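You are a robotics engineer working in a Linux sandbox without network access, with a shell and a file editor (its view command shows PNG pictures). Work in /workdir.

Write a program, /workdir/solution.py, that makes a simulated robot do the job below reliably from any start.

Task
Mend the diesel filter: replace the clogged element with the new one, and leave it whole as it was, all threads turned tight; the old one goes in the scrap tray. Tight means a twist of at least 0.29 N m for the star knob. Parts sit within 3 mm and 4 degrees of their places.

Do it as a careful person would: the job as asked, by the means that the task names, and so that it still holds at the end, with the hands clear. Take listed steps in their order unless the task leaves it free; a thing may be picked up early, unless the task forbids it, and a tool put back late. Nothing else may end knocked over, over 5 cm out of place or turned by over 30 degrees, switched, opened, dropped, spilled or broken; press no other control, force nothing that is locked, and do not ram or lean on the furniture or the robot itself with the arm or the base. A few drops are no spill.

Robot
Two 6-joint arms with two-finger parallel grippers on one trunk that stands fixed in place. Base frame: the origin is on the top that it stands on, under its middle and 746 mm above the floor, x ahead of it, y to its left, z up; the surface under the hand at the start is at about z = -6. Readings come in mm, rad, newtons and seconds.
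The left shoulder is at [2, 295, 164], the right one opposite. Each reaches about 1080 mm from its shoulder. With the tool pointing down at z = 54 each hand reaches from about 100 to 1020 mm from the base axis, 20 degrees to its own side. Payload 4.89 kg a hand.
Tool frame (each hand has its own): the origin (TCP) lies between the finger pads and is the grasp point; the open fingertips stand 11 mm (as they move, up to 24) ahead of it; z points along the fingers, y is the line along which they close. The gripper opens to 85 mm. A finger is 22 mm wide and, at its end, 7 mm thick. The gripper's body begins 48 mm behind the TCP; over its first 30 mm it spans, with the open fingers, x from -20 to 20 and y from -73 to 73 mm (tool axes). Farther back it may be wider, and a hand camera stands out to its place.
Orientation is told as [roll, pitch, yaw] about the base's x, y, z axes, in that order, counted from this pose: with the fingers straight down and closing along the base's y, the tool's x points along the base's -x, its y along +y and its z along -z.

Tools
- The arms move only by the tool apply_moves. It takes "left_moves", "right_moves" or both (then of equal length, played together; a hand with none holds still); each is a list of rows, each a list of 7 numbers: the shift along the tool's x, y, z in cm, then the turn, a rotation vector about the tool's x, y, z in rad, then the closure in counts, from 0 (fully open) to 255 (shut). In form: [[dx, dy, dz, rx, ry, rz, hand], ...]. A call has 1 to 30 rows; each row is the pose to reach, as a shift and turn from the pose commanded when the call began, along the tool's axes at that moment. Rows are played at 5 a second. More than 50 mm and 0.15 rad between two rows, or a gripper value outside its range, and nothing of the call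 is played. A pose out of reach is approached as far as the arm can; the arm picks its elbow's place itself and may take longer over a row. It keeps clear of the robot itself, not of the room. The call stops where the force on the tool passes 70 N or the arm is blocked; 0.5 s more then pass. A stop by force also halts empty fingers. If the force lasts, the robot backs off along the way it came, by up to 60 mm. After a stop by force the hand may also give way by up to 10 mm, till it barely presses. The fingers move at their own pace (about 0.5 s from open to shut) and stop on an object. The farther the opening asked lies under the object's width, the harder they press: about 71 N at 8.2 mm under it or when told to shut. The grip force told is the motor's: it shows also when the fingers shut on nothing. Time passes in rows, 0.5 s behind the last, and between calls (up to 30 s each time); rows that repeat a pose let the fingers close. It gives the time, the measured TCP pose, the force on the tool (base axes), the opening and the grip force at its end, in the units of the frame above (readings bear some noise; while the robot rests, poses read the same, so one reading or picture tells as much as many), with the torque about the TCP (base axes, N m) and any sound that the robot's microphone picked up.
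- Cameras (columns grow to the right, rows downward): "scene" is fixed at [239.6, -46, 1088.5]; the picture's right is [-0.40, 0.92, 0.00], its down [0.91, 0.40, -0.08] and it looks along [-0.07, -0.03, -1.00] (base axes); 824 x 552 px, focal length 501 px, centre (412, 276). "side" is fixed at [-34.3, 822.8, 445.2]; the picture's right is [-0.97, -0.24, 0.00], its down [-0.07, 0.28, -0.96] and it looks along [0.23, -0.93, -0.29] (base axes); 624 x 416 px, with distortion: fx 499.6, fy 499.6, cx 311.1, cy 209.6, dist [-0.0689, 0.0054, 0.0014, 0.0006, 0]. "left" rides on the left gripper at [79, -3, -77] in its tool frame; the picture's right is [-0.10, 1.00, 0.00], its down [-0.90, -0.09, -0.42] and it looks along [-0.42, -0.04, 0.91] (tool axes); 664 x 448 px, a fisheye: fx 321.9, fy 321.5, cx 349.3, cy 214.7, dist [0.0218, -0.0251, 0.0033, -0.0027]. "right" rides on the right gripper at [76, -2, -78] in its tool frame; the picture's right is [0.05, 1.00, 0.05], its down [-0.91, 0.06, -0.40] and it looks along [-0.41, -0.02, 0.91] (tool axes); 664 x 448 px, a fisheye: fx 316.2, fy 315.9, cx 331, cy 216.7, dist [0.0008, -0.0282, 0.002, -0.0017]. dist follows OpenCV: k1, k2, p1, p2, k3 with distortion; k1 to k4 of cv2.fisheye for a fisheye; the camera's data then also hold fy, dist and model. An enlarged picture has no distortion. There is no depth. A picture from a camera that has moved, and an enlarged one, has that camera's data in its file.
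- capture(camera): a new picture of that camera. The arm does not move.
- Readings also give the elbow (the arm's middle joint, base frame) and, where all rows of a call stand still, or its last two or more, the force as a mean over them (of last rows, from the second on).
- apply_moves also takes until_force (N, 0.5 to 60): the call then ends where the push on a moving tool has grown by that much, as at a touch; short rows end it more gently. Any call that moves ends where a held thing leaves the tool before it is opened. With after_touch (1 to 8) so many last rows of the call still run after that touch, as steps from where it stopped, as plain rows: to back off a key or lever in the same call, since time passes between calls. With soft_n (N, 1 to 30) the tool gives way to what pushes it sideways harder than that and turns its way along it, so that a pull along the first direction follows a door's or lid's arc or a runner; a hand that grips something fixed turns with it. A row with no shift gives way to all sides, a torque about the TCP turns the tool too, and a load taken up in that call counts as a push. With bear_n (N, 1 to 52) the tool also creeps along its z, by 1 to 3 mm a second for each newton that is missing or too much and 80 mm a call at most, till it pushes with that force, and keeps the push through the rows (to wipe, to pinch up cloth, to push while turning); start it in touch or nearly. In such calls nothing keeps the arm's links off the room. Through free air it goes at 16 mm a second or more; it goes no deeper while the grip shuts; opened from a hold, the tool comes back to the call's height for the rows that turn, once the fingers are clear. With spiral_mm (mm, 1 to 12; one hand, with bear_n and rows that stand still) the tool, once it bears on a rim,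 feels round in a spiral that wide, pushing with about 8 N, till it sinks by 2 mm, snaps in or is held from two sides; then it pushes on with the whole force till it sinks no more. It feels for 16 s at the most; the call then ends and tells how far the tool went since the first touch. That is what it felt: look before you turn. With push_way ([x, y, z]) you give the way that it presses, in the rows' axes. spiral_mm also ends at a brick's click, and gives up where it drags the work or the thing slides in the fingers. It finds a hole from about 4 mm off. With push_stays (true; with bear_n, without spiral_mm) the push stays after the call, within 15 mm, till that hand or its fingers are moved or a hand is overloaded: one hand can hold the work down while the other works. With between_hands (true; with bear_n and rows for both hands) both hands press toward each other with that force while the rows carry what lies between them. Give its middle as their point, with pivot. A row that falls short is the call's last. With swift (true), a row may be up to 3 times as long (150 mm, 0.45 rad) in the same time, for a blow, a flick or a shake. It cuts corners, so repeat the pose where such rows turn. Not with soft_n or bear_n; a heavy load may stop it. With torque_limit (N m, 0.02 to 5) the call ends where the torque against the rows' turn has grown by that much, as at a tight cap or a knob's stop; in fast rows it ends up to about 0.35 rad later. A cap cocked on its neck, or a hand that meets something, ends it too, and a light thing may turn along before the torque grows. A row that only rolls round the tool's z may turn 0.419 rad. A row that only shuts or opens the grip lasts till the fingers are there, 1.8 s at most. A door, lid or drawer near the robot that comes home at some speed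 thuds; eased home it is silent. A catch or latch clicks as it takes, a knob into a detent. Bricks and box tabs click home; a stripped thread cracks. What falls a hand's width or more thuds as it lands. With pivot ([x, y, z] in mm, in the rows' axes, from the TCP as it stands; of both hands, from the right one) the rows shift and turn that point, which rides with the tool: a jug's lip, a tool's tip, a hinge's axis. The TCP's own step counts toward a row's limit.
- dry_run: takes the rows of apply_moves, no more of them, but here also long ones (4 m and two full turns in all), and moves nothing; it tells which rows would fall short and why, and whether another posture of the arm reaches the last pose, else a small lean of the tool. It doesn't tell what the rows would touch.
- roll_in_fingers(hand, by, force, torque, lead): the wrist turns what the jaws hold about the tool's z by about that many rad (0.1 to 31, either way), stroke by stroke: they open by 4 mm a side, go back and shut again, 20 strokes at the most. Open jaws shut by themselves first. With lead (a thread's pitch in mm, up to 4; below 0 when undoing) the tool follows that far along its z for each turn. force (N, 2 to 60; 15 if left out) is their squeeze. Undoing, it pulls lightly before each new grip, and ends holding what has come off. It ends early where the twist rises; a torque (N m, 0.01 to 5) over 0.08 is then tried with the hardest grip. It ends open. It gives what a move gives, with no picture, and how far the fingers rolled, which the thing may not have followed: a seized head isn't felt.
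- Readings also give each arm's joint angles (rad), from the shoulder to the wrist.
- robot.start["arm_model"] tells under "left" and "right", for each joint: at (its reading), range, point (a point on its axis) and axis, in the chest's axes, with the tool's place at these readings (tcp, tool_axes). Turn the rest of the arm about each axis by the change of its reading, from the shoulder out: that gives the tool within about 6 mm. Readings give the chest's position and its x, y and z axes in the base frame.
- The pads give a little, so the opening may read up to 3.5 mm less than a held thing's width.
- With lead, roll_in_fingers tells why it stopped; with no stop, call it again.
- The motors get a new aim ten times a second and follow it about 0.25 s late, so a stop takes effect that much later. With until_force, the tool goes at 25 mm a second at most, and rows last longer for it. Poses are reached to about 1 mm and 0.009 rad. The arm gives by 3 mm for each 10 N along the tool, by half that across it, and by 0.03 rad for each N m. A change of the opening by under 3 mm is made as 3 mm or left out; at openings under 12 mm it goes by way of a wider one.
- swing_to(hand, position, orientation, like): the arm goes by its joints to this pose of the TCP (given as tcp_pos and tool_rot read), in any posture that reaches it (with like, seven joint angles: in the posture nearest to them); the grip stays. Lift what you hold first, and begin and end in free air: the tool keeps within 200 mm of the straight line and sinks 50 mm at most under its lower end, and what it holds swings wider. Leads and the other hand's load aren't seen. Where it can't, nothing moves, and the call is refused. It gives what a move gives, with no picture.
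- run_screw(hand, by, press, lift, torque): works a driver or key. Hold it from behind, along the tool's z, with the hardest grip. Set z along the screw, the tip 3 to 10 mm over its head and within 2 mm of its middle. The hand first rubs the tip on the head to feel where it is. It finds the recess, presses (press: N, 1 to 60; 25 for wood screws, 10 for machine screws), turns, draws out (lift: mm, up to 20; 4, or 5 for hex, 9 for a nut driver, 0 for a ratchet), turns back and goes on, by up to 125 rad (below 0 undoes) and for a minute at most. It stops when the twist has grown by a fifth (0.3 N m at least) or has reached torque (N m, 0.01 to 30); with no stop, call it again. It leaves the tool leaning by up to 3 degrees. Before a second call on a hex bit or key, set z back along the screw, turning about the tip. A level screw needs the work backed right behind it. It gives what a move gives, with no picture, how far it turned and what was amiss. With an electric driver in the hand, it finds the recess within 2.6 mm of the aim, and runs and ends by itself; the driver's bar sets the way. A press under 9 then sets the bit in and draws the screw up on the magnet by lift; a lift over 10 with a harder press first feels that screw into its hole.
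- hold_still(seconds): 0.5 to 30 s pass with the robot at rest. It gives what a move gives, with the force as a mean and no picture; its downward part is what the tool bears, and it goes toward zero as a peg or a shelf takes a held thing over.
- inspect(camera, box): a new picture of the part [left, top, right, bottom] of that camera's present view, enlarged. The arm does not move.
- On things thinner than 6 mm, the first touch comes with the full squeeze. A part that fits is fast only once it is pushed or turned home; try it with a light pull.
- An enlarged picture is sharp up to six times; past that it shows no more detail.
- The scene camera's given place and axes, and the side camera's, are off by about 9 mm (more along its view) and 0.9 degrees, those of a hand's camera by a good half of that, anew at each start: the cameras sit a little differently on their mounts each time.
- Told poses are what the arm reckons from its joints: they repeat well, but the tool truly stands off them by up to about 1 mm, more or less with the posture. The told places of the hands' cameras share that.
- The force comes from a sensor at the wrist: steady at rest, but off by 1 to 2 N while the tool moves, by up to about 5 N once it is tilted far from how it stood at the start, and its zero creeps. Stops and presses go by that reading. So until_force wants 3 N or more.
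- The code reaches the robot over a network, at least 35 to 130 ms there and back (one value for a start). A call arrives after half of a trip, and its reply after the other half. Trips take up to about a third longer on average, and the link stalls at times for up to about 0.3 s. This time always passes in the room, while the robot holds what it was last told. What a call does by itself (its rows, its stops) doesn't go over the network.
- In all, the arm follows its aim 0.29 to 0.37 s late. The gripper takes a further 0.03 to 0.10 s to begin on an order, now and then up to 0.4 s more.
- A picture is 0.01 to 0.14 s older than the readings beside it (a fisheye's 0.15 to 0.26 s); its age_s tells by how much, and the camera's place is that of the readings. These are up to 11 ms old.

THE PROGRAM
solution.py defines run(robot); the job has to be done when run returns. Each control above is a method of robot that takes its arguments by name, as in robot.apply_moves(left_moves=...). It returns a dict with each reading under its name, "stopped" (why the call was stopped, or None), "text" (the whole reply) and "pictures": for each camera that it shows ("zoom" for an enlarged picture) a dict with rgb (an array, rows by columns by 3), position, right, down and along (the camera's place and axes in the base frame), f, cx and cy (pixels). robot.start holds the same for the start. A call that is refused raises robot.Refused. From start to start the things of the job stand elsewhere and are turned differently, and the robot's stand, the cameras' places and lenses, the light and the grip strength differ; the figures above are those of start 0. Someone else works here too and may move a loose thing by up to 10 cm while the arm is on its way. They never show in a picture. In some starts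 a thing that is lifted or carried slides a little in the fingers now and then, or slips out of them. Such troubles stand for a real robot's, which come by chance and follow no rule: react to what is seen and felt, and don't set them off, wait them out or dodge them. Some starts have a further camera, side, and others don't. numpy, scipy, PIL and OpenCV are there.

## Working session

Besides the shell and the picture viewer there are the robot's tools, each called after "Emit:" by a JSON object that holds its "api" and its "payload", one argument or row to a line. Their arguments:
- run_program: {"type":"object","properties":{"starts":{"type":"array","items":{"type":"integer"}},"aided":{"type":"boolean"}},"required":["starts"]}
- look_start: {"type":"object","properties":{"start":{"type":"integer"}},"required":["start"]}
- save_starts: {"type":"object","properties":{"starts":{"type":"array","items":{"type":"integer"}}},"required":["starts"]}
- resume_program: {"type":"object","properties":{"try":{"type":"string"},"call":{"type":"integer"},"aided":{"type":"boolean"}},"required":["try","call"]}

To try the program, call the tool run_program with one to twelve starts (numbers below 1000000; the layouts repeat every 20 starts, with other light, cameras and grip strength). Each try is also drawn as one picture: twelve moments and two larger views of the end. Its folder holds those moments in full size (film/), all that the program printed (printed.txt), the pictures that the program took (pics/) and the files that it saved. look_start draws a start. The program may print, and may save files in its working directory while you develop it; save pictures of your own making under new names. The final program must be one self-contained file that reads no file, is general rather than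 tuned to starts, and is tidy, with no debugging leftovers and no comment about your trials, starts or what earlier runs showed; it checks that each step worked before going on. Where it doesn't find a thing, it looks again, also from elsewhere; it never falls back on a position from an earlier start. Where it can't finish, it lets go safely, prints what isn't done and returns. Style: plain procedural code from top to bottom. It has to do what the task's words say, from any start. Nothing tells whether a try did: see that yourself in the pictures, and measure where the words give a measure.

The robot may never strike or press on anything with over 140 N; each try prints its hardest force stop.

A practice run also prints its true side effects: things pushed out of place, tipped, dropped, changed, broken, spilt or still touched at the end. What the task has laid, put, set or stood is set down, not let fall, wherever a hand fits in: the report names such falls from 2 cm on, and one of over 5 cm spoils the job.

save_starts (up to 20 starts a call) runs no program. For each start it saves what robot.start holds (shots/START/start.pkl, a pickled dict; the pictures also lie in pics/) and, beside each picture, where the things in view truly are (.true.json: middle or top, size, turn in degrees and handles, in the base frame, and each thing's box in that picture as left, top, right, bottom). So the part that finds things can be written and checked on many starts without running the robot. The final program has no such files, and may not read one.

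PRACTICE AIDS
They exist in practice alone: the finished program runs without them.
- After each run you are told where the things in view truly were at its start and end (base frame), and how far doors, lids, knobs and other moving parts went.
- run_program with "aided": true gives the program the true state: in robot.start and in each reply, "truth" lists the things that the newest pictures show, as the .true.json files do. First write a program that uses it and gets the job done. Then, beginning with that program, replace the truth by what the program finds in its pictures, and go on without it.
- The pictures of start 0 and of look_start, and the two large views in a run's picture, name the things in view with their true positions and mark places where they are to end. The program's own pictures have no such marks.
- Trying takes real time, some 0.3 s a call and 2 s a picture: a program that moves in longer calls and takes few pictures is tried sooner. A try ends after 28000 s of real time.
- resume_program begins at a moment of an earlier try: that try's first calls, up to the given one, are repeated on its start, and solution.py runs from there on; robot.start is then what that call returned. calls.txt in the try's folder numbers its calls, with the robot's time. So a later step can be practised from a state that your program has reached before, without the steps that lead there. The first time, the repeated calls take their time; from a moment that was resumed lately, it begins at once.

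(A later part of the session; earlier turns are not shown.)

View /workdir/dev/a.png

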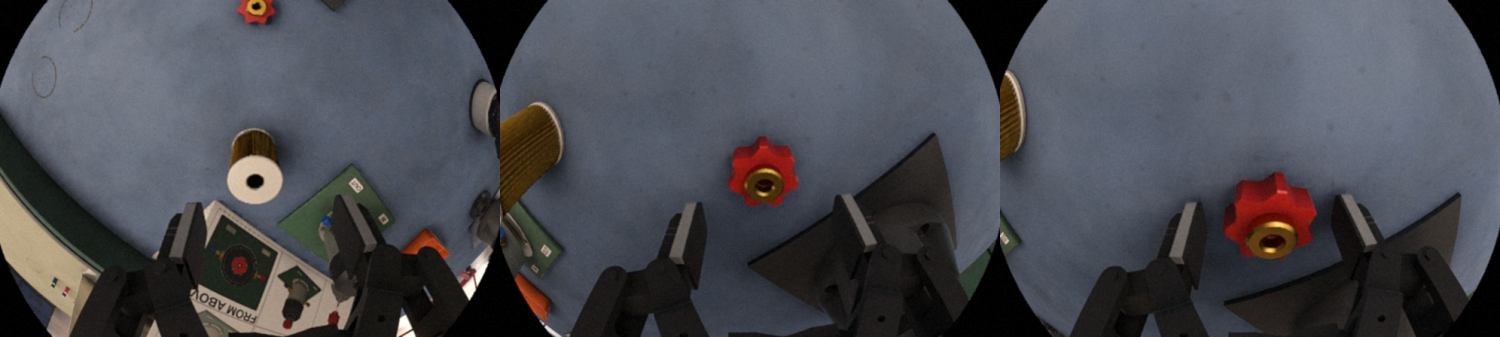

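```bash
cd /workdir && ls . dev src && wc -l src/*.py && cat src/10_shapes.py src/20_vision.py
```

```text
.:
dev
pics
runs
shots
solution.py
src
start0

dev:
a.png
b.png
ba.py
base.py
build.sh
cal.pkl
cam.py
data.py
e1.py
ed.py
exp_motion.py
exp_offset.py
go.sh
lib.py
m0.png
m1.png
m2.png
m3.png
m4.png
mont.py
moved.py
pic.py
resume.py
rooms.py
show.sh
src_v1
t1.py
t2.py
t3.py
t4.py
t5.py
t6.py
t7.py
t8.py
tail.py
tight.py
x.py
xx.py

src:
10_shapes.py
20_vision.py
30_motion.py
40_finding.py
50_handling.py
  188 src/10_shapes.py
  316 src/20_vision.py
  151 src/30_motion.py
  294 src/40_finding.py
  464 src/50_handling.py
 1413 total
"""Replace the diesel filter's element.

The knob and the cover are taken off and laid aside, the clogged element goes
to the scrap tray, and the new element, the cover and the knob go on in turn.
Things are found by fitting their outlines to the hand camera's pictures.
Lengths are in mm, angles in rad, in the base frame unless said otherwise.
"""
import cv2
import numpy as np
from scipy.optimize import least_squares
from scipy.spatial.transform import Rotation

X, Y, Z = np.eye(3)
UPRIGHT = np.eye(3)
LOBE = 2 * np.pi / 7

# What the program has learnt so far about the robot and the work.
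S = {}


class Failed(Exception):
    """A step cannot be finished."""


def turned(vector):
    return Rotation.from_rotvec(vector).as_matrix()


def turn_of(matrix):
    return Rotation.from_matrix(matrix).as_rotvec()


def length(v):
    return np.linalg.norm(v, axis=-1)


def unit(v):
    return v / (length(v)[..., None] + 1e-9)


def wrapped(angle, period=2 * np.pi):
    return (angle + period / 2) % period - period / 2


def toward(angle):
    return np.stack([np.cos(angle), np.sin(angle), 0 * angle], -1)


def bearing(v):
    return np.arctan2(v[1], v[0])


def at_height(p, z):
    return np.array([p[0], p[1], z])


def grid(xs, ys, zs):
    return np.stack(np.meshgrid(xs, ys, zs, indexing='ij'), -1).astype(float)


# ---------------------------------------------------------------- shapes
# A shape stands on its origin with its axis along z, at nominal size.
#   edges: rows of point and tangent
#   solids: rows of lower z, upper z, lower radius, upper radius, bore radius
#   spots: rows of point, outward normal and colour

TABLE, RED, GOLD, LIGHT, DULL, GREY, DARK, OTHER = range(8)


def ring(radius, z):
    a = np.linspace(0, 2 * np.pi, int(np.clip(1.3 * radius, 12, 48)), endpoint=False)
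    return np.hstack([radius * toward(a) + z * Z, toward(a + np.pi / 2)])


def line(a, b, n):
    t = (np.arange(n)[:, None] + 1) / (n + 1)
    return np.hstack([a + t * (b - a), np.tile(unit(b - a), (n, 1))])


def star(radius, z):
    rows = []
    for k in range(7):
        corners = [(radius - dent) * toward(a + k * LOBE) + z * Z
                   for dent, a in ((0, 0.091), (3.9, 0.370), (3.9, 0.527), (0, 0.807))]
        rows += [line(a, b, n) for a, b, n in zip(corners, corners[1:], (3, 1, 3))]
    return np.vstack(rows)


def rectangle(half_x, half_y, z):
    c = np.array([[half_x, half_y, z], [-half_x, half_y, z],
                  [-half_x, -half_y, z], [half_x, -half_y, z]])
    return np.vstack([line(c[k - 1], c[k], 14) for k in range(4)])


def spots(radius, z, facing, colour):
    """Spots round a ring that face up (1), down (-1) or outward (0)."""
    out = toward(np.linspace(0, 2 * np.pi, 10, endpoint=False))
    normal = out * (facing == 0) + facing * Z
    return np.hstack([radius * out + z * Z, normal, np.full((10, 1), colour)])


def make_shape(edges, solids, spot_rows, symmetry=0.0):
    solids = np.array(solids, float)
    return {'edges': np.vstack(edges), 'solids': solids, 'spots': np.vstack(spot_rows),
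            'height': solids[:, 1].max(), 'radius': solids[:, 2:4].max(), 'symmetry': symmetry}


def element_shape(cap, paper):
    ends = [spots(radius, z, facing, colour) for z, facing in ((84, 1), (0, -1))
            for radius, colour in ((4, DARK), (14, cap), (23, cap))]
    return make_shape(
        [ring(27.8, 83.3), ring(27.9, 80.8), ring(8.8, 83.3), ring(27.5, 0), ring(8.8, 0)],
        [(0, 83.3, 27, 27, 0)], ends + [spots(27, z, 0, paper) for z in (15, 42, 68)])


SHAPES = {
    'housing': make_shape(
        [ring(34.4, 94.4), ring(44.6, 87.3), ring(3, 161)],
        [(83, 87, 44.4, 44.4, 34.5), (87, 94, 39, 38, 34.7), (35, 161, 3, 3, 0)],
        [spots(41, 90, 1, GREY), spots(22, 93, 1, GREY), spots(60, 8, 1, OTHER)]),
    'plate': make_shape(
        [rectangle(84.5, 74.5, 8)], [(110, 126, 47, 47, 0)], [spots(60, 8, 1, OTHER)], np.pi),
    'old element': element_shape(DULL, DARK),
    'new element': element_shape(LIGHT, GOLD),
    'cover': make_shape(
        [ring(44.6, 0.5), ring(43.6, 32.9), ring(37.75, 39.8), ring(19.85, 39.8),
         ring(17.2, 56.3), ring(4.15, 55.8)],
        [(0, 32.9, 44.6, 43.7, 0), (32.9, 39.8, 43.6, 37.7, 0), (39.8, 55.8, 17.8, 17.2, 0)],
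        [spots(11, 55.5, 1, GREY), spots(26, 39.5, 1, GREY), spots(39, 39.5, 1, GREY),
         spots(44, 12, 0, GREY), spots(15, 0, -1, GREY), spots(38, 0, -1, GREY)]),
    'knob': make_shape(
        [star(20.45, 23.8), star(21.1, 9), ring(4.3, 23.2), ring(9.8, 0), ring(5, 0)],
        [(0, 9, 10, 10, 0), (9, 23.8, 17.6, 17.6, 0)],
        [spots(6.5, 23.8, 1, RED), spots(8.5, 23.8, 1, RED), spots(15, 23.8, 1, RED), spots(17, 15, 0, RED),
         spots(16, 9, -1, RED), spots(7, 0, -1, LIGHT)], LOBE),
}

# Height of each part's foot over the housing's foot when it is in place.
SEATS = {'housing': 0.0, 'old element': 34.0, 'new element': 34.0, 'cover': 86.5, 'knob': 142.3}


def stacked(names, shown=None):
    """One shape for the housing with these parts in their seats, of which some are looked for."""
    names = ['housing'] + names
    shown = shown or [name for name in names if name != 'knob']
    solids = np.vstack([SHAPES[n]['solids'] + SEATS[n] * np.array([1, 1, 0, 0, 0]) for n in names])
    edges = [SHAPES[n]['edges'] + [0, 0, SEATS[n], 0, 0, 0] for n in shown]
    rows = np.vstack([SHAPES[n]['spots'] + [0, 0, SEATS[n], 0, 0, 0, 0] for n in shown])
    in_sight = ~shadowed(solids, rows[:, :3] + 2 * rows[:, 3:6], 1000 * Z)
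    return make_shape(edges, solids, [rows[in_sight]], LOBE if 'knob' in shown else 0.0)


def to_middle(shape, R):
    """The way from a shape's origin to its middle."""
    return R[:, 2] * shape['height'] * S['scale'] / 2


def underside(shape, R):
    """How far a shape's lowest point lies under its origin."""
    z, radius = shape['solids'][:, :2], shape['solids'][:, 2:4]
    return S['scale'] * (radius * length(R[:2, 2]) - z * R[2, 2]).max()


def shadowed(solids, points, eye):
    """Which points the solids hide from the eye (all in the shape's frame)."""
    steps = np.concatenate([np.arange(1.5, 20, 1.5), np.arange(20, 130, 4)])
    rays = points[:, None] + unit(eye - points)[:, None] * steps[:, None]
    radius, z = length(rays[..., :2]), rays[..., 2]
    hit = np.zeros(len(points), bool)
    for z0, z1, r0, r1, bore in solids:
        outer = r0 + (r1 - r0) * (z - z0) / (z1 - z0)
        hit |= ((z > z0) & (z < z1) & (radius < outer - 0.05) & (radius >= bore)).any(1)
    return hit


def outline(shape, p, R, eye):
    """The edges and side contours of a shape that show from the eye."""
    eye = (eye - p) @ R / S['scale']
    rows = [shape['edges']]
    for z0, z1, r0, r1, _ in shape['solids']:
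        if z1 - z0 > 20 and 10 < r0 < length(eye[:2]) - 25:
            for side in (-1, 1):
                out = toward(bearing(eye) + side * np.arccos(r0 / length(eye[:2])))
                rows.append(line(r0 * out + z0 * Z, r1 * out + z1 * Z, int((z1 - z0) / 6)))
    rows = np.vstack(rows)
    return rows[~shadowed(shape['solids'], rows[:, :3], eye)]


# ---------------------------------------------------------------- pictures

def project(view, points):
    """Pixels of points in a fisheye picture; far outside it if out of sight."""
    q = (points - view['eye']) @ view['axes'].T
    r = np.hypot(q[..., 0], q[..., 1]) + 1e-9
    t = np.arctan2(r, q[..., 2])
    k1, k2, k3, k4 = view['dist']
    t2 = t * t
    bent = np.where(t < 1.4, t * (1 + t2 * (k1 + t2 * (k2 + t2 * (k3 + t2 * k4)))), 2 * t)
    return view['centre'] + view['focal'] * q[..., :2] * (bent / r)[..., None]


def lookup(image, pixels, *channel):
    u = np.clip(np.rint(pixels[..., 0]).astype(int), 0, image.shape[1] - 1)
    v = np.clip(np.rint(pixels[..., 1]).astype(int), 0, image.shape[0] - 1)
    return image[(v, u, *channel)]


def camera_of(picture, fix):
    """The camera's geometry with a fix: shift, turn and change of focal length."""
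    axes = np.array([picture['right'], picture['down'], picture['along']])
    return {'eye': picture['position'] + fix[:3] @ axes, 'axes': turned(fix[3:6]).T @ axes,
            'focal': np.array([picture['f'], picture['fy']]) * (1 + fix[6]),
            'centre': np.array([picture['cx'], picture['cy']]), 'dist': picture['dist']}


def tip_reach(width):
    """How far the fingertips stand ahead of the TCP at this opening."""
    return 24 - 13 * (max(width, 0) / 85) ** 2.7


def blank_out(view, points):
    hull = cv2.convexHull(project(view, points.reshape(-1, 3)).astype(np.int32))
    cv2.fillConvexPoly(view['seen'], hull, 0)
    cv2.polylines(view['seen'], [hull], True, 0, 5)


def ramp(value, low, high):
    return np.clip((value - low) / (high - low), 0, 1)


def colour_maps(image, seen):
    """How well each pixel fits each colour, judged against the blue table."""
    r, g, b = np.moveaxis(cv2.GaussianBlur(image, (0, 0), 1.0), 2, 0)
    total = r + g + b + 12
    blue, green = (b - r) / total, (2 * g - r - b) / total
    lit = (seen > 0) & (total > 100)
    table = lit & (blue >= np.percentile(blue[lit], 60))
    warm = np.median(blue[table]) - blue
    green_off = np.abs(green - np.median(green[table]))
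    bright = total / np.median(total[table])
    hue = (g - b) / (np.maximum(r - b, 0) + 4)
    is_table = ramp(np.abs(warm), 0.075, 0.045) * ramp(green_off, 0.10, 0.06) * ramp(bright, 0.2, 0.35)
    vivid = ramp(-blue, 0.10, 0.20) * ramp(warm, 0.22, 0.32)
    red = ramp(warm, 0.18, 0.26) * ramp((r - g) / total, 0.06, 0.11) * ramp(hue, 0.6, 0.45)
    gold = vivid * ramp(hue, 0.3, 0.45)
    grey = (1 - is_table) * (1 - vivid) * ramp(green - np.median(green[table]), 0.14, 0.06)
    light = (1 - is_table) * (1 - vivid + gold) * ramp(bright, 0.8, 1.05)
    dull, dark = (1 - is_table) * ramp(bright, 1.15, 0.9), ramp(bright, 0.65, 0.4)
    return np.stack([is_table, red, gold, light, dull, grey, dark, 1 - is_table], -1)


def edge_directions(image):
    """Cosine and sine of twice the edge normal's angle, fading out at the noise level."""
    gx, gy = cv2.Sobel(image, -1, 1, 0) / 8, cv2.Sobel(image, -1, 0, 1) / 8
    xx, xy, yy = (cv2.GaussianBlur((a * b).sum(2), (0, 0), 0.8)
                  for a, b in ((gx, gx), (gx, gy), (gy, gy)))
    noise = float(np.median(xx + yy)) + 0.05
    return np.stack([xx - yy, 2 * xy], -1) / (xx + yy + 3 * noise)[..., None], np.sqrt(noise)


def make_view(picture, fix, tcp, tool, width):
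    view = camera_of(picture, fix)
    image = cv2.GaussianBlur(picture['rgb'].astype(np.float32), (0, 0), 0.8)
    v, u = np.indices(image.shape[:2])
    in_circle = length(np.stack([u, v], -1) - view['centre']) < 0.475 * image.shape[1]
    view['seen'] = np.pad(in_circle[3:-3, 3:-3], 3).astype(np.uint8)
    tip, half = tip_reach(width), width / 2
    for side in (-1, 1):
        for xs, ys, zs in (((-11, 11), (half + 0.5, half + 8), (tip - 40, tip)),
                           ((-15, 15), (half - 2, half + 26), (tip - 66, tip - 40)),
                           ((-20, 20), (0, half + 30), (-70, tip - 66))):
            box = grid(np.linspace(*xs, 3), side * np.linspace(*ys, 4), np.linspace(*zs, 4))
            blank_out(view, tcp + box @ tool.T)
    view['directions'], view['noise'] = edge_directions(image)
    view.update(picture=picture, image=image, colours=colour_maps(image, view['seen']))
    return view


# ---------------------------------------------------------------- fitting

def placed(rows, p, R):
    """Points and directions of a shape's rows at a pose."""
    return p + S['scale'] * rows[:, :3] @ R.T, rows[:, 3:6] @ R.T


def pixels_and_normals(view, points, tangents):
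    pixels = project(view, points)
    along = unit(project(view, points + 0.3 * tangents) - pixels)
    return pixels, along[:, ::-1] * [1, -1]


def seen_mean(values, weights, least):
    """Weighted mean that falls off when less than the least weight is in sight."""
    return (values * weights).sum(-1) / np.maximum(weights.sum(-1), least + 1e-6)


def colour_scores(view, shape, places, R):
    """How well the colours fit the shape at each of the places."""
    points, normals = placed(shape['spots'], places[:, None], R)
    facing = ramp((unit(view['eye'] - points) * normals).sum(-1), 0.15, 0.4)
    pixels = project(view, points)
    fits = lookup(view['colours'], pixels, shape['spots'][:, 6].astype(int))
    return seen_mean(fits, facing * lookup(view['seen'], pixels), 0.6 * facing.sum(-1))


def clear_around(view, shape, places, R):
    """The share of bare table seen round the shape at each of the places."""
    middle = places + to_middle(shape, R)
    size = 1.15 * np.hypot(shape['radius'], shape['height'] / 2) + 4
    radius = size * view['focal'][0] / length(middle - view['eye'])
    circle = toward(np.linspace(0, 2 * np.pi, 12, endpoint=False))[:, :2]
    pixels = project(view, middle)[:, None] + radius[:, None, None] * circle
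    return seen_mean(lookup(view['colours'], pixels, TABLE), lookup(view['seen'], pixels), 4)


def edge_scores(view, shape, places, R):
    """How well the picture's edges line up with the shape at each of some nearby places."""
    middle = places.mean(0)
    rows = outline(shape, middle, R, view['eye'])
    points, tangents = placed(rows[::1 + len(rows) // 130], middle, R)
    _, n = pixels_and_normals(view, points, tangents)
    wanted = np.stack([n[:, 0] ** 2 - n[:, 1] ** 2, 2 * n[:, 0] * n[:, 1]], -1)
    pixels = project(view, points + (places - middle)[:, None])
    fits = (lookup(view['directions'], pixels) * wanted).sum(-1)
    return seen_mean(fits, lookup(view['seen'], pixels), 0.55 * len(points))


def nearest_edges(view, points, tangents, reach):
    """For each outline point the best edge across it: pixel, normal and weight."""
    pixels, normals = pixels_and_normals(view, points, tangents)
    offsets = np.arange(-reach - 1.5, reach + 1.6, 0.5)
    across = pixels[:, None] + normals[:, None] * offsets[:, None]
    along = (normals[:, ::-1] * [1, -1])[:, None]
    profile = sum(cv2.remap(view['image'], (across + k * along).astype(np.float32), None,
                            cv2.INTER_LINEAR, borderMode=cv2.BORDER_REPLICATE)
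                  for k in (-1.2, 0, 1.2)) / 3
    slope = length(profile[:, 2:] - profile[:, :-2])
    before, here, after = slope[:, :-2], slope[:, 1:-1], slope[:, 2:]
    offsets = offsets[2:-2]
    merit = np.sqrt(here) * (here >= before) * (here > after) * np.exp(-0.7 * (offsets / reach) ** 2)
    best = np.arange(len(points)), merit.argmax(1)
    bend = before[best] - 2 * here[best] + after[best] - 1e-6
    shift = offsets[best[1]] + 0.25 * np.clip((before[best] - after[best]) / bend, -1, 1)
    weight = ramp(here[best] / view['noise'], 0.9, 3.0) * (merit[best] > 0) * lookup(view['seen'], pixels)
    return pixels + normals * shift[:, None], normals, weight


def misfit(view, points, edges):
    pixels, normals, weight = edges
    return ((project(view, points) - pixels) * normals).sum(1) * weight


def quality(view, shape, p, R):
    """From 0 to about 0.9: how surely the picture shows the shape at this pose."""
    points, tangents = placed(outline(shape, p, R, view['eye']), p, R)
    pixels, _, weight = nearest_edges(view, points, tangents, 2.0)
    own = project(view, points)
    close = seen_mean(ramp(length(pixels - own), 2.0, 1.0) * (weight > 0.15),
                      lookup(view['seen'], own), 0.55 * len(points))
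    edges = (close + edge_scores(view, shape, p[None], R)[0]) / 2
    return edges * ramp(colour_scores(view, shape, p[None], R)[0], 0.1, 0.7)


def refine(view, shape, p, R, freedom, axes=UPRIGHT):
    """Settle a pose on the picture's edges; freedom is the play along the axes and about them."""
    freedom = np.array(freedom, float)
    top = 2 * to_middle(shape, R)

    def pose(x):
        turn = turned(axes @ (x[3:] * freedom[3:]))
        return p + axes @ (x[:3] * freedom[:3]) + top - turn @ top, turn @ R

    x = np.zeros(6)
    for reach in (3.5, 2.5, 2.0, 1.5):
        rows = outline(shape, *pose(x), view['eye'])
        edges = nearest_edges(view, *placed(rows, *pose(x)), reach)
        x = least_squares(lambda y: np.append(misfit(view, placed(rows, *pose(y))[0], edges), y),
                          x, loss='soft_l1', f_scale=0.6, max_nfev=8).x
    return pose(x)


def best_of(view, shape, poses, shifts):
    """Of these poses, each moved by each of the shifts, the one that lines up best."""
    tries = []
    for p, R in poses:
        scores = edge_scores(view, shape, p + shifts, R)
        tries.append((scores.max(), p + shifts[scores.argmax()], R))
    return max(tries, key=lambda t: t[0])[1:]


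def spins(shape):
    """Turns about a shape's axis that give all its looks."""
    angles = np.linspace(-0.5, 0.5, 10 if shape['symmetry'] else 1, endpoint=False)
    return [turned(angle * shape['symmetry'] * Z) for angle in angles]


def settle(view, shape, p, R, span, play):
    """The best upright pose within a span sideways and a play in height."""
    ray = p + 2 * to_middle(shape, R) - view['eye']
    step = 2.0 * max(length(ray), 90) / view['focal'][0]
    offsets = np.linspace(-span, span, 2 * int(span / step) + 3)
    shifts = grid(offsets, offsets, [0]).reshape(-1, 3)
    if play > 1:
        depths = np.linspace(-3 * play, 3 * play, 2 * int(play / step) + 3)
        p, R = best_of(view, shape, [(p + d * unit(ray), R) for d in depths], shifts)
    p, R = best_of(view, shape, [(p, R @ A) for A in spins(shape)], shifts)
    p, R = refine(view, shape, p, R, [4, 4, play, 0, 0, 0.2 if shape['symmetry'] else 0])
    return quality(view, shape, p, R), p, R


def search(view, shape, centre, span, R=UPRIGHT, play=0.3):
    """Likely poses of an upright shape within a span of the centre, at its height, best first."""
    step = shape['radius'] / 7
    offsets = np.arange(-span, span + step, step)
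    places = centre + grid(offsets, offsets, [0]).reshape(-1, 3)
    pixels = project(view, places + to_middle(shape, R))
    places = places[(lookup(view['colours'], pixels, TABLE) < 0.7) & (lookup(view['seen'], pixels) > 0)]
    scores = colour_scores(view, shape, places, R) * (0.7 + 0.3 * clear_around(view, shape, places, R))
    found = []
    while len(found) < 8 and scores.max(initial=0) > 0.42 and all(f[0] < 0.75 for f in found):
        p = places[scores.argmax()]
        found.append(settle(view, shape, p, R, 2.2 * step, play))
        scores[length(places - p) < 3 * step] = 0
    return sorted(found, key=lambda f: -f[0])


def climb(view, shape, poses):
    """Improve rough poses in ever finer steps, dropping the worse ones; give the best and its quality."""
    size = np.hypot(shape['radius'], shape['height'] / 2)
    size_px = size * view['focal'][0] / length(poses[0][0] - view['eye'])
    for step in (0.2, 0.14, 0.1, 0.07, 0.05, 0.035):
        soft = {**view, 'directions': cv2.GaussianBlur(view['directions'], (0, 0), 0.3 * step * size_px)}
        offsets = np.linspace(-0.9, 0.9, 7) * step * size
        shifts, ranked = grid(offsets, offsets, [0]).reshape(-1, 3), []
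        for p, R in poses:
            for turns in (spins(shape), [turned(k * step * X) for k in (0, -1, 1)],
                          [turned(k * step * Y) for k in (0, -1, 1)]):
                middle = p + to_middle(shape, R)
                p, R = best_of(soft, shape, [(middle - to_middle(shape, R @ A), R @ A) for A in turns], shifts)
            p, R = best_of(soft, shape, [(p + k * step * (middle - view['eye']), R) for k in (0, -0.3, 0.3)], shifts)
            ranked.append((edge_scores(soft, shape, p[None], R)[0] * colour_scores(view, shape, p[None], R)[0], p, R))
        poses = [r[1:] for r in sorted(ranked, key=lambda r: -r[0])[:max(len(ranked) // 2, 4)]]
    return max((come_to_rest(view, shape, *pose) for pose in poses), key=lambda f: f[0])


def come_to_rest(view, shape, p, R):
    """Settle a pose in all its freedom, on the table unless its size shows that it lies higher."""
    p, R = refine(view, shape, p, R, [4, 4, 4, 0.1, 0.1, 0.1])
    ray, lift = p - view['eye'], p[2] - underside(shape, R) - S['table']
    if lift < 0.035 * length(ray):
        p, R = refine(view, shape, p - lift * ray / ray[2], R, [4, 4, 0.3, 0.1, 0.1, 0.1])
    return quality(view, shape, p, R), p, R


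def search_fallen(view, shape, grounds):
    """Likely poses of a shape that rests in any attitude on one of these points, best first."""
    attitudes = [turned(yaw * Z) @ turned(tilt * Y) for tilt in np.linspace(0, np.pi, 9)
                 for yaw in np.linspace(0, 2 * np.pi, 1 + int(13 * np.sin(tilt)), endpoint=False)]
    pixels = project(view, grounds + shape['radius'] * Z)
    alike = lookup(view['colours'], pixels)[:, np.unique(shape['spots'][:, 6]).astype(int)].max(1)
    grounds = grounds[alike * lookup(view['seen'], pixels) > 0.4]
    feet = np.array([grounds - at_height(to_middle(shape, A), -underside(shape, A)) for A in attitudes])
    scores = np.array([colour_scores(view, shape, f, A) for f, A in zip(feet, attitudes)])
    scores *= 0.7 + 0.3 * clear_around(view, shape, grounds, UPRIGHT)
    found = []
    while len(found) < 6 and scores.max(initial=0) > 0.5 and all(f[0] < 0.78 for f in found):
        near = length(grounds - grounds[scores.max(0).argmax()]) < 0.7 * shape['radius']
        seeds = [(f[near][s[near].argmax()], A) for f, s, A in zip(feet, scores, attitudes)
                 if s[near].max() > 0.75 * scores.max()]
        found.append(climb(view, shape, seeds))
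        scores[:, near] = 0
    return sorted(found, key=lambda f: -f[0])


def fit_camera(views, shape, poses):
    """Fit the camera's fix, the shape's pose and the parts' size to several views of it.

    Each view comes with the pose at which the shape appears in it. A knob on top
    of the shape may sit short of tight, so its height is fitted too.
    """
    p, R = poses[0]
    spread = np.array([5, 5, 6, 0.01, 0.01, 0.01, 0.01, 30, 30, 30, 0.3, 0.1, 1])
    rows = [outline(shape, *pose, view['eye']) for view, pose in zip(views, poses)]
    edges = [nearest_edges(view, *placed(r, *pose), 2.5) for view, r, pose in zip(views, rows, poses)]

    def model(x):
        y = x * spread
        A = turned(y[10] * Z) @ R
        cameras = [{**view, **camera_of(view['picture'], y[:7])} for view in views]
        return [(camera, *placed(r * np.repeat([1 + y[11], 1], 3),
                                 p + y[7:10] + y[12] * Z * (r[:, 2:3] > SEATS['knob']), A))
                for camera, r in zip(cameras, rows)]

    def errors(x):
        return np.concatenate([misfit(c, points, e) for (c, points, _), e in zip(model(x), edges)] + [x])

    x = np.zeros(len(spread))
    for reach in (3.0, 2.5, 2.0, 1.5, 1.5):
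        x = least_squares(errors, x, loss='soft_l1', f_scale=0.6, max_nfev=20).x
        edges = [nearest_edges(*fitted, reach) for fitted in model(x)]
    y = x * spread
    return y[:7], p + y[7:10], turned(y[10] * Z) @ R, S['scale'] * (1 + y[11])
```

```bash
cd /workdir && cat src/30_motion.py src/40_finding.py
```

```text
# ---------------------------------------------------------------- moving

DOWN = np.diag([-1.0, 1.0, -1.0])
STILL = np.zeros(6)


def reading(name):
    return S['reply'][S['hand'] + '_' + name]


def hand_pose():
    tool = Rotation.from_euler('xyz', reading('tool_rot')).as_matrix() @ DOWN
    return np.array(reading('tcp_pos'), float), tool


def use(hand):
    """Make this the hand that moves, keeping what is known of the other."""
    S['hands'][S['hand']] = {key: S.get(key) for key in ('aim', 'opening', 'held', 'held width', 'in hand')}
    S.update(S['hands'].get(hand, {'aim': None}), hand=hand)
    S['aim'] = S['aim'] or hand_pose()


def held_pose():
    tcp, tool = hand_pose()
    p, R = S['in hand']
    return tcp + tool @ p, tool @ R


def pointing_down(yaw):
    return turned(yaw * Z) @ DOWN


def yaw_of(tool):
    A = tool @ DOWN
    return np.arctan2(A[1, 0] - A[0, 1], A[0, 0] + A[1, 1])


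def heading(p):
    """The hand's yaw over a place when its wrist is in the middle of its range."""
    d = p - S['bases'][S['hand']]
    sideways = 136 if S['hand'] == 'left' else -136
    return bearing(d) + np.arcsin(sideways / max(length(d[:2]), 150))


def play(rows, **options):
    """Play rows of shift and turn at the present opening; tell why they stopped, if they did."""
    closure = int(np.clip(3 * (85 - S['opening']), 0, 255))
    moves = [row + [closure] for row in (np.array(rows) / [10, 10, 10, 1, 1, 1]).tolist()]
    S['reply'] = S['robot'].apply_moves(**{S['hand'] + '_moves': moves}, **options)
    # Rows count from the commanded pose, which the readings show only to the arm's resolution.
    (p, R), (tcp, tool) = S['aim'], hand_pose()
    shift, turn = p + R @ rows[-1][:3] - tcp, turn_of(R @ turned(rows[-1][3:]) @ tool.T)
    S['aim'] = tcp + 0.8 * np.clip(shift, -0.6, 0.6), turned(0.8 * np.clip(turn, -0.005, 0.005)) @ tool
    if S['held'] and reading('width') < S['held width'] - 4:
        name, S['held'] = S['held'], None
        S['places'][name] = held_pose()
        raise Failed(f'the {name} slipped out of the fingers')
    return S['reply']['stopped']


def set_opening(opening):
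    S['opening'] = opening
    play([STILL])


def path(start, end, step):
    """Poses from one pose to another, round the arm's base and within the wrist's range."""
    base, ends = S['bases'][S['hand']], []
    for p, tool in (start, end):
        middle = heading(p - 240 * tool[:, 2])
        yaw = middle + wrapped(yaw_of(tool) - middle)
        lean = turn_of(tool @ pointing_down(yaw).T)
        ends.append(np.array([length((p - base)[:2]), bearing(p - base), p[2], yaw, *lean]))
    change = ends[1] - ends[0]
    way = length(change[:3] * [1, max(ends[0][0], ends[1][0]), 1])
    count = int(max(way / step, (abs(change[3]) + length(change[4:])) / 0.13)) + 1
    return [(at_height(base + e[0] * toward(e[1]), e[2]), turned(e[4:]) @ pointing_down(e[3]))
            for e in np.linspace(*ends, count + 1)[1:]]


def reach(p, tool, step=40, **options):
    """Move toward a pose; tell why the hand stopped on the way, if it did."""
    for _ in range(12):
        tcp, axes = S['aim']
        poses = path((tcp, axes), (p, tool), step)
        rows = [np.append((q - tcp) @ axes, turn_of(axes.T @ A)) for q, A in poses[:23]]
        stopped = play(rows + rows[-1:], **options)
        if stopped or len(rows) == len(poses):
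            return stopped
    return 'out of reach'


def go(p, tool, **options):
    """Move to a pose through free air."""
    stopped = reach(p, tool, **options)
    tcp, axes = hand_pose()
    if stopped or length(tcp - p) > 6 or length(turn_of(axes.T @ tool)) > 0.05:
        raise Failed(f'the hand did not get to {p.round()}: {stopped or "out of reach"}')


def clear_height():
    """The height of the TCP at which the hand and its load pass over the filter."""
    hanging = length(S['in hand'][0]) if S['held'] else 0
    return S['table'] + 175 * S['scale'] + 15 + max(hanging, 24)


def rise():
    tcp, tool = hand_pose()
    if tcp[2] < clear_height() - 3:
        go(at_height(tcp, clear_height()), tool, step=20)


def travel(p, tool):
    """Rise, cross over and come down to a pose, feeling for anything in the way."""
    rise()
    over, height = at_height(p, max(p[2], clear_height())), hand_pose()[0][2]
    if height > over[2] + 80:
        go(at_height(p, min(height, 420)), tool)
    go(over, tool)
    if p[2] < over[2]:
        go(p, tool, until_force=8)


def swing(p, tool, joints):
    """Go to a pose by the joints, in the posture nearest to these angles."""
    angles = Rotation.from_matrix(tool @ DOWN).as_euler('xyz')
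    S['reply'] = S['robot'].swing_to(hand=S['hand'], position=p.tolist(), orientation=angles.tolist(),
                                     like=joints.tolist())
    S['aim'] = hand_pose()
    play([STILL])


def within_reach(p):
    """The place nearest to this one that the hand can be held high over."""
    way = at_height(p - S['bases'][S['hand']], 0)
    return p + unit(way) * (np.clip(length(way), 250, 780) - length(way))


def roll(angle):
    """Turn the open hand about its own axis."""
    play(np.linspace(STILL, np.append([0, 0, 0], angle * Z), int(abs(angle) / 0.4) + 2)[1:])


def park():
    """Swing the arm outward and back, out of the other arm's way."""
    tcp, tool = hand_pose()
    go(at_height(tcp, 400), tool)
    aside = at_height(S['bases'][S['hand']] + 500 * toward(2.42 if S['hand'] == 'left' else -2.42), 400)
    go(aside, pointing_down(heading(aside)))


# ---------------------------------------------------------------- finding things

SURE = 0.6
CELL = 5
CELLS = grid(np.arange(-200, 750, CELL), np.arange(-650, 650, CELL), [0])[:, :, 0]

# Places to overlook the table from: x, y and the wrist's angle.
LOOKOUTS = [(310, 170, 0.0), (300, -50, 0.0), (260, -230, 0.0),
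            (390, -160, 0.9), (200, -150, -0.6), (380, 60, -0.9)]


def look():
    picture = S['robot'].capture(camera='left')['pictures']['left']
    return make_view(picture, S['fix'], *hand_pose(), reading('width'))


def look_out(x, y, wrist):
    p = np.array([x, y, 370.0])
    travel(p, pointing_down(heading(p) + wrist))
    return look()


def without_load(view):
    """The view with the held part blanked out."""
    view = {**view, 'seen': view['seen'].copy()}
    if S['held']:
        for z0, z1, r0, r1, _ in SHAPES[S['held']]['solids']:
            blank_out(view, placed(np.vstack([ring(r0 + 3, z0), ring(r1 + 3, z1)]), *held_pose())[0])
    return view


def map_room(views):
    """Map how far each cell of the table is from the nearest thing (below 0 inside it)."""
    bare, seen = 0.0, 0.0
    for view in views:
        pixels = project(view, CELLS + S['table'] * Z)
        sure = lookup(view['seen'], pixels) * (unit(view['eye'] - CELLS)[..., 2] > 0.55)
        bare, seen = bare + sure * lookup(view['colours'], pixels, TABLE), seen + sure
    free = cv2.medianBlur((bare > 0.4 + 0.15 * seen).astype(np.uint8), 5)
    for name, (p, _) in S['places'].items():
        free[length((CELLS - p)[..., :2]) < SHAPES[name]['radius'] + 25] = 1
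    S['room'] = CELL * (cv2.distanceTransform(free, cv2.DIST_L2, 5)
                        - cv2.distanceTransform(1 - free, cv2.DIST_L2, 5))


def middle_of(name):
    p, R = S['places'][name]
    return p + to_middle(SHAPES[name], R)


def room_at(points, own=None):
    """The distance from places on the table to the nearest thing but the named part."""
    room = lookup(S['room'], (points - CELLS[0, 0])[..., 1::-1] / CELL)
    things = [(middle_of(name), SHAPES[name]['radius']) for name in S['places'] if name != own]
    for p, radius in things + [(S['housing'], 85), (S['tray'], 85)]:
        room = np.minimum(room, length((points - p)[..., :2]) - radius)
    return room


def roomy_yaw(p, own):
    """The yaw at which the hand and its camera have the most room over a place."""
    outposts = np.array([[0, 45, 0], [0, -45, 0], [0, 75, 0], [0, -75, 0], [65, 0, 0], [100, 0, 0]])

    def merit(wrist):
        room = room_at(p + outposts @ pointing_down(heading(p) + wrist).T, own)
        return np.minimum(room, 30).mean() - 2 * abs(wrist)

    return heading(p) + max(np.linspace(-2.6, 2.6, 27), key=merit)


def free_spot(own, tried):
    """A bare spot in easy reach beside the filter, with nothing tall to pass on the way."""
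    distance = length((CELLS - S['bases']['left'])[..., :2])
    way, ahead = length(CELLS - S['housing']), CELLS[..., 0]
    excess = [np.abs(distance - 545) - 195, way - 270, 170 - ahead, ahead - S['housing'][0] - 90]
    merit = np.minimum(room_at(CELLS, own), 125) - 0.1 * way - np.maximum(excess, 0).sum(0)
    for p in tried:
        merit[length(CELLS - p) < 50] -= 100
    return at_height(CELLS.reshape(-1, 3)[merit.argmax()], S['table'])


def is_bare(view, spot, radius):
    """Whether the view shows nothing but the table within a radius of a spot."""
    pixels = project(view, spot + np.vstack([ring(r, 0) for r in np.arange(5, radius, 5)])[:, :3])
    return seen_mean(lookup(view['colours'], pixels, OTHER) > 0.9, lookup(view['seen'], pixels), 1) < 0.1


def see_tray(view):
    """Note where the view shows the scrap tray; tell whether it does."""
    pixels = project(view, CELLS + (S['table'] + 30) * Z)
    vivid = lookup(view['colours'], pixels)[..., [RED, GOLD]].max(-1) * lookup(view['seen'], pixels)
    patches, _ = cv2.findContours(cv2.medianBlur((vivid > 0.5).astype(np.uint8), 3),
                                  cv2.RETR_EXTERNAL, cv2.CHAIN_APPROX_SIMPLE)
    for patch in sorted(patches, key=cv2.contourArea, reverse=True):
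        (v, u), sides, _ = cv2.minAreaRect(patch)
        middle = CELLS[0, 0] + [CELL * u, CELL * v, S['table'] + 4]
        if (105 < CELL * min(sides) and CELL * max(sides) < 230 and middle[0] > 50
                and cv2.contourArea(patch) > 0.5 * sides[0] * sides[1]):
            S['tray'] = middle
            return True
    return False


def see_filter(view, stack):
    """Note where the view shows the housing with this stack of parts on it; tell whether it does."""
    view = without_load(view)
    for span in (12, 130):
        for score, p, _ in search(view, stacked(stack), S['housing'], span, play=0)[:1]:
            if score > SURE and shows_top(view, stack, p):
                S['housing'], S['stack'] = p, stack
                return True
    return False


def shows_top(view, stack, housing):
    """Whether the view shows the uppermost part of a stack in its seat."""
    if 'knob' in stack:
        return bool(see_knob_on_stud(view, housing))
    shape = stacked(stack, stack[-1:])
    return quality(view, shape, *refine(view, shape, housing, UPRIGHT, [1, 1, 0.3, 0, 0, 0])) > SURE


def see_knob_on_stud(view, housing):
    """The knob's pose on the stud, or None if the view does not show it there."""
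    shape, seat = SHAPES['knob'], housing + SEATS['knob'] * S['scale'] * Z
    p, R = best_of(view, shape, [(seat, A) for A in spins(shape)], np.arange(-3, 12, 0.5)[:, None] * Z)
    p, R = refine(view, shape, p, R, [0, 0, 2, 0, 0, 0.2])
    loosely = refine(view, shape, p, R, [1, 1, 1, 0.03, 0.03, 0.1])
    return (p, R) if quality(view, shape, *loosely) > 0.5 else None


def see_plate_turn(view):
    """The yaw of the housing's foot plate, up to half turns."""
    poses = [(S['housing'], turned(angle * Z)) for angle in np.arange(0, np.pi, 0.02)]
    return bearing(best_of(view, SHAPES['plate'], poses, np.arange(-2, 3)[:, None] * Z)[1][:, 0])


def landing_places(shape, centre, span):
    """Points near a place where a part may have come down: on the table, in the tray or on the filter."""
    offsets = np.arange(-span, span + 1, shape['radius'] / 4)
    points = at_height(centre, S['table']) + grid(offsets, offsets, [0]).reshape(-1, 3)
    to_filter, to_tray = length(points - S['housing']), length(points - S['tray'])
    low = points[(room_at(points) > -50) | (to_filter < 120) | (to_tray < 120)]
    return np.vstack([low] + [points[to_filter < 45] + z * Z for z in (85, 105, 125)])


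def see_loose(view, name, centre, span):
    """Note where the view shows a loose part near a place; tell whether it does."""
    shape = SHAPES[name]
    found = search(view, shape, at_height(centre, S['table']), span)
    if 'room' in S and all(f[0] < 0.75 for f in found):
        # With more freedom a wrong pose fits more easily, so it has to fit better.
        found += [(f[0] - 0.08, *f[1:]) for f in search_fallen(view, shape, landing_places(shape, centre, span))]
    score, p, R = max(found, key=lambda f: f[0], default=(0, None, None))
    if score > SURE:
        S['places'][name] = p, R
        if 'element' in name and R[2, 2] < 0:
            turn_end_for_end(name)
    return score > SURE


def turn_end_for_end(name):
    """Count an element's other end as its foot."""
    p, R = S['places'][name]
    S['places'][name] = p + 2 * to_middle(SHAPES[name], R), R @ DOWN


def see_held(view):
    """Note how the held part has slid or swung between the pads; tell whether the view shows it."""
    shape, (tcp, tool), (p, R) = SHAPES[S['held']], hand_pose(), held_pose()
    pads = tcp + 12 * tool[:, 2]
    fits = []
    for span, leans in ((3, [0.0]), (14, np.linspace(-0.4, 0.4, 17))):
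        offsets = np.arange(-span, span + 0.1, 0.66)
        swings = [turned(lean * tool[:, 1]) for lean in leans]
        pose = best_of(view, shape, [(pads + A @ (p - pads), A @ R) for A in swings],
                       grid(offsets, [-0.7, 0, 0.7], offsets).reshape(-1, 3) @ tool.T)
        pose = refine(view, shape, *pose, [3, 0.5, 3, 0, 0.05 if len(leans) > 1 else 0, 0.03], tool)
        fits.append((quality(view, shape, *pose), *pose))
    slid, swung = fits
    has_swung = length(swung[2][:, 2] - R[:, 2]) > 0.035 and swung[0] > slid[0]
    score, p, R = swung if has_swung or swung[0] > slid[0] + 0.15 else slid
    if score > 0.5:
        S['in hand'] = (p - tcp) @ tool, tool.T @ R
    return score > 0.5


def seat_of(name):
    return S['housing'] + SEATS[name] * S['scale'] * Z


def look_down_on(p, yaw):
    """Look at a place from just beyond it, where neither fingers nor load hide it."""
    tool = pointing_down(yaw)
    travel(at_height(p - 50 * tool[:, 0], clear_height() + 10), tool)
    return look()


def find_filter():
    """Look at the filter, check the stack of parts on it and give the view."""
    for wrist in (0.0, 0.8, -0.8, 1.6):
        view = look_down_on(S['housing'], heading(S['housing']) + wrist)
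        if see_filter(view, S['stack']):
            return view
    raise Failed('the filter is not seen as it should be')


def check_seat(name):
    """After a mishap, see whether a part sits in its seat."""
    S['stack'] = others = [other for other in S['stack'] if other != name]
    S['places'].setdefault(name, (seat_of(name), UPRIGHT))
    for wrist in (0.0, 0.8):
        if see_filter(look_down_on(S['housing'], heading(S['housing']) + wrist), others + [name]):
            return


def find_tray():
    """Look at the tray from above till it is seen twice in the same place."""
    for lookout in LOOKOUTS:
        before = S['tray']
        if not see_tray(without_load(look_down_on(before, heading(before)))):
            see_tray(without_load(look_out(*lookout)))
        elif length(S['tray'] - before) < 20:
            return
    raise Failed('the scrap tray is not found')


def find_loose(name):
    """Look for a loose part from over its last place, then from elsewhere."""
    if name in S['places']:
        p = within_reach(middle_of(name))
        travel(at_height(p, clear_height() + 10), pointing_down(roomy_yaw(p, name)))
        if see_loose(look(), name, middle_of(name), 140):
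            return
    for lookout in LOOKOUTS:
        if see_loose(look_out(*lookout), name, hand_pose()[0], 380):
            p = within_reach(middle_of(name))
            if see_loose(look_down_on(p, heading(p)), name, middle_of(name), 60):
                return
    raise Failed(f'the {name} is not found')


def calibrate(shape, view, pose):
    """Circle over a shape that one view shows, fit the camera to it and give the views and its place."""
    views, poses, (p, R), scale = [view], [pose], pose, S['scale']
    top = p + shape['height'] * scale * Z
    ray = top - view['eye']
    top = view['eye'] + ray * (S['table'] + shape['height'] * scale - view['eye'][2]) / ray[2]
    for wrist, lean, aim in ((0.0, (0, 0, 0), (0, 0, 130)), (1.2, (0, 0.25, 0), (0, 0, 75)),
                             (1.2, (-0.25, 0, 0), (0, 0, 55)), (0.3, (0, 0, 0), (20, 60, 50)),
                             (-0.3, (0, 0, 0), (20, -60, 50)), (-1.2, (0.25, 0, 0), (0, 0, 55)),
                             (-1.2, (0, -0.25, 0), (0, 0, 55)), (0.0, (0, 0, 0), (0, 0, 35))):
        tool = pointing_down(heading(top) + wrist) @ turned(lean)
        go(top - tool @ aim, tool)
        view = look()
        found = search(view, shape, top - shape['height'] * S['scale'] * Z, 40, R, play=9)
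        if found and found[0][0] > 0.5:
            views.append(view)
            poses.append(found[0][1:])
            fix, p, R, scale = fit_camera(views, shape, poses)
            top = p + shape['height'] * scale * Z
    if len(views) < 6:
        raise Failed('the filter is not seen from enough sides')
    S['fix'], S['scale'] = fix, scale
    views = [{**view, **camera_of(view['picture'], fix)} for view in views]
    if min(quality(view, shape, p, R) for view in views[1:]) < 0.45:
        raise Failed('the views of the filter do not agree')
    return views, p


def survey():
    """Find the filter, the tray and the new element, and map the bare table."""
    shape, views, sightings = stacked(S['stack'], ['housing', 'cover', 'knob']), [], []
    for lookout in LOOKOUTS:
        views.append(look_out(*lookout))
        found = search(views[-1], shape, at_height(hand_pose()[0], S['table']), 330, play=9)
        sightings += [(f[0], views[-1], f[1:]) for f in found if f[0] > 0.55]
        if sightings and len(views) >= 3:
            break
    else:
        raise Failed('the filter is not found')
    close_views, S['housing'] = calibrate(shape, *max(sightings, key=lambda s: s[0])[1:])
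    S['table'], S['plate turn'] = S['housing'][2], see_plate_turn(close_views[1])
    views = [{**view, **camera_of(view['picture'], S['fix'])} for view in views]
    if not (any(see_tray(view) for view in views + close_views)
            or any(see_tray(look_out(*lookout)) for lookout in LOOKOUTS[::-1])):
        raise Failed('the scrap tray is not found')
    if not any(see_loose(view, 'new element', view['eye'], 400) for view in views[::-1]):
        find_loose('new element')
    map_room(views + close_views[1:])
    # The roomiest spot is kept for the cover.
    S['places']['cover'] = free_spot('cover', []), UPRIGHT
```

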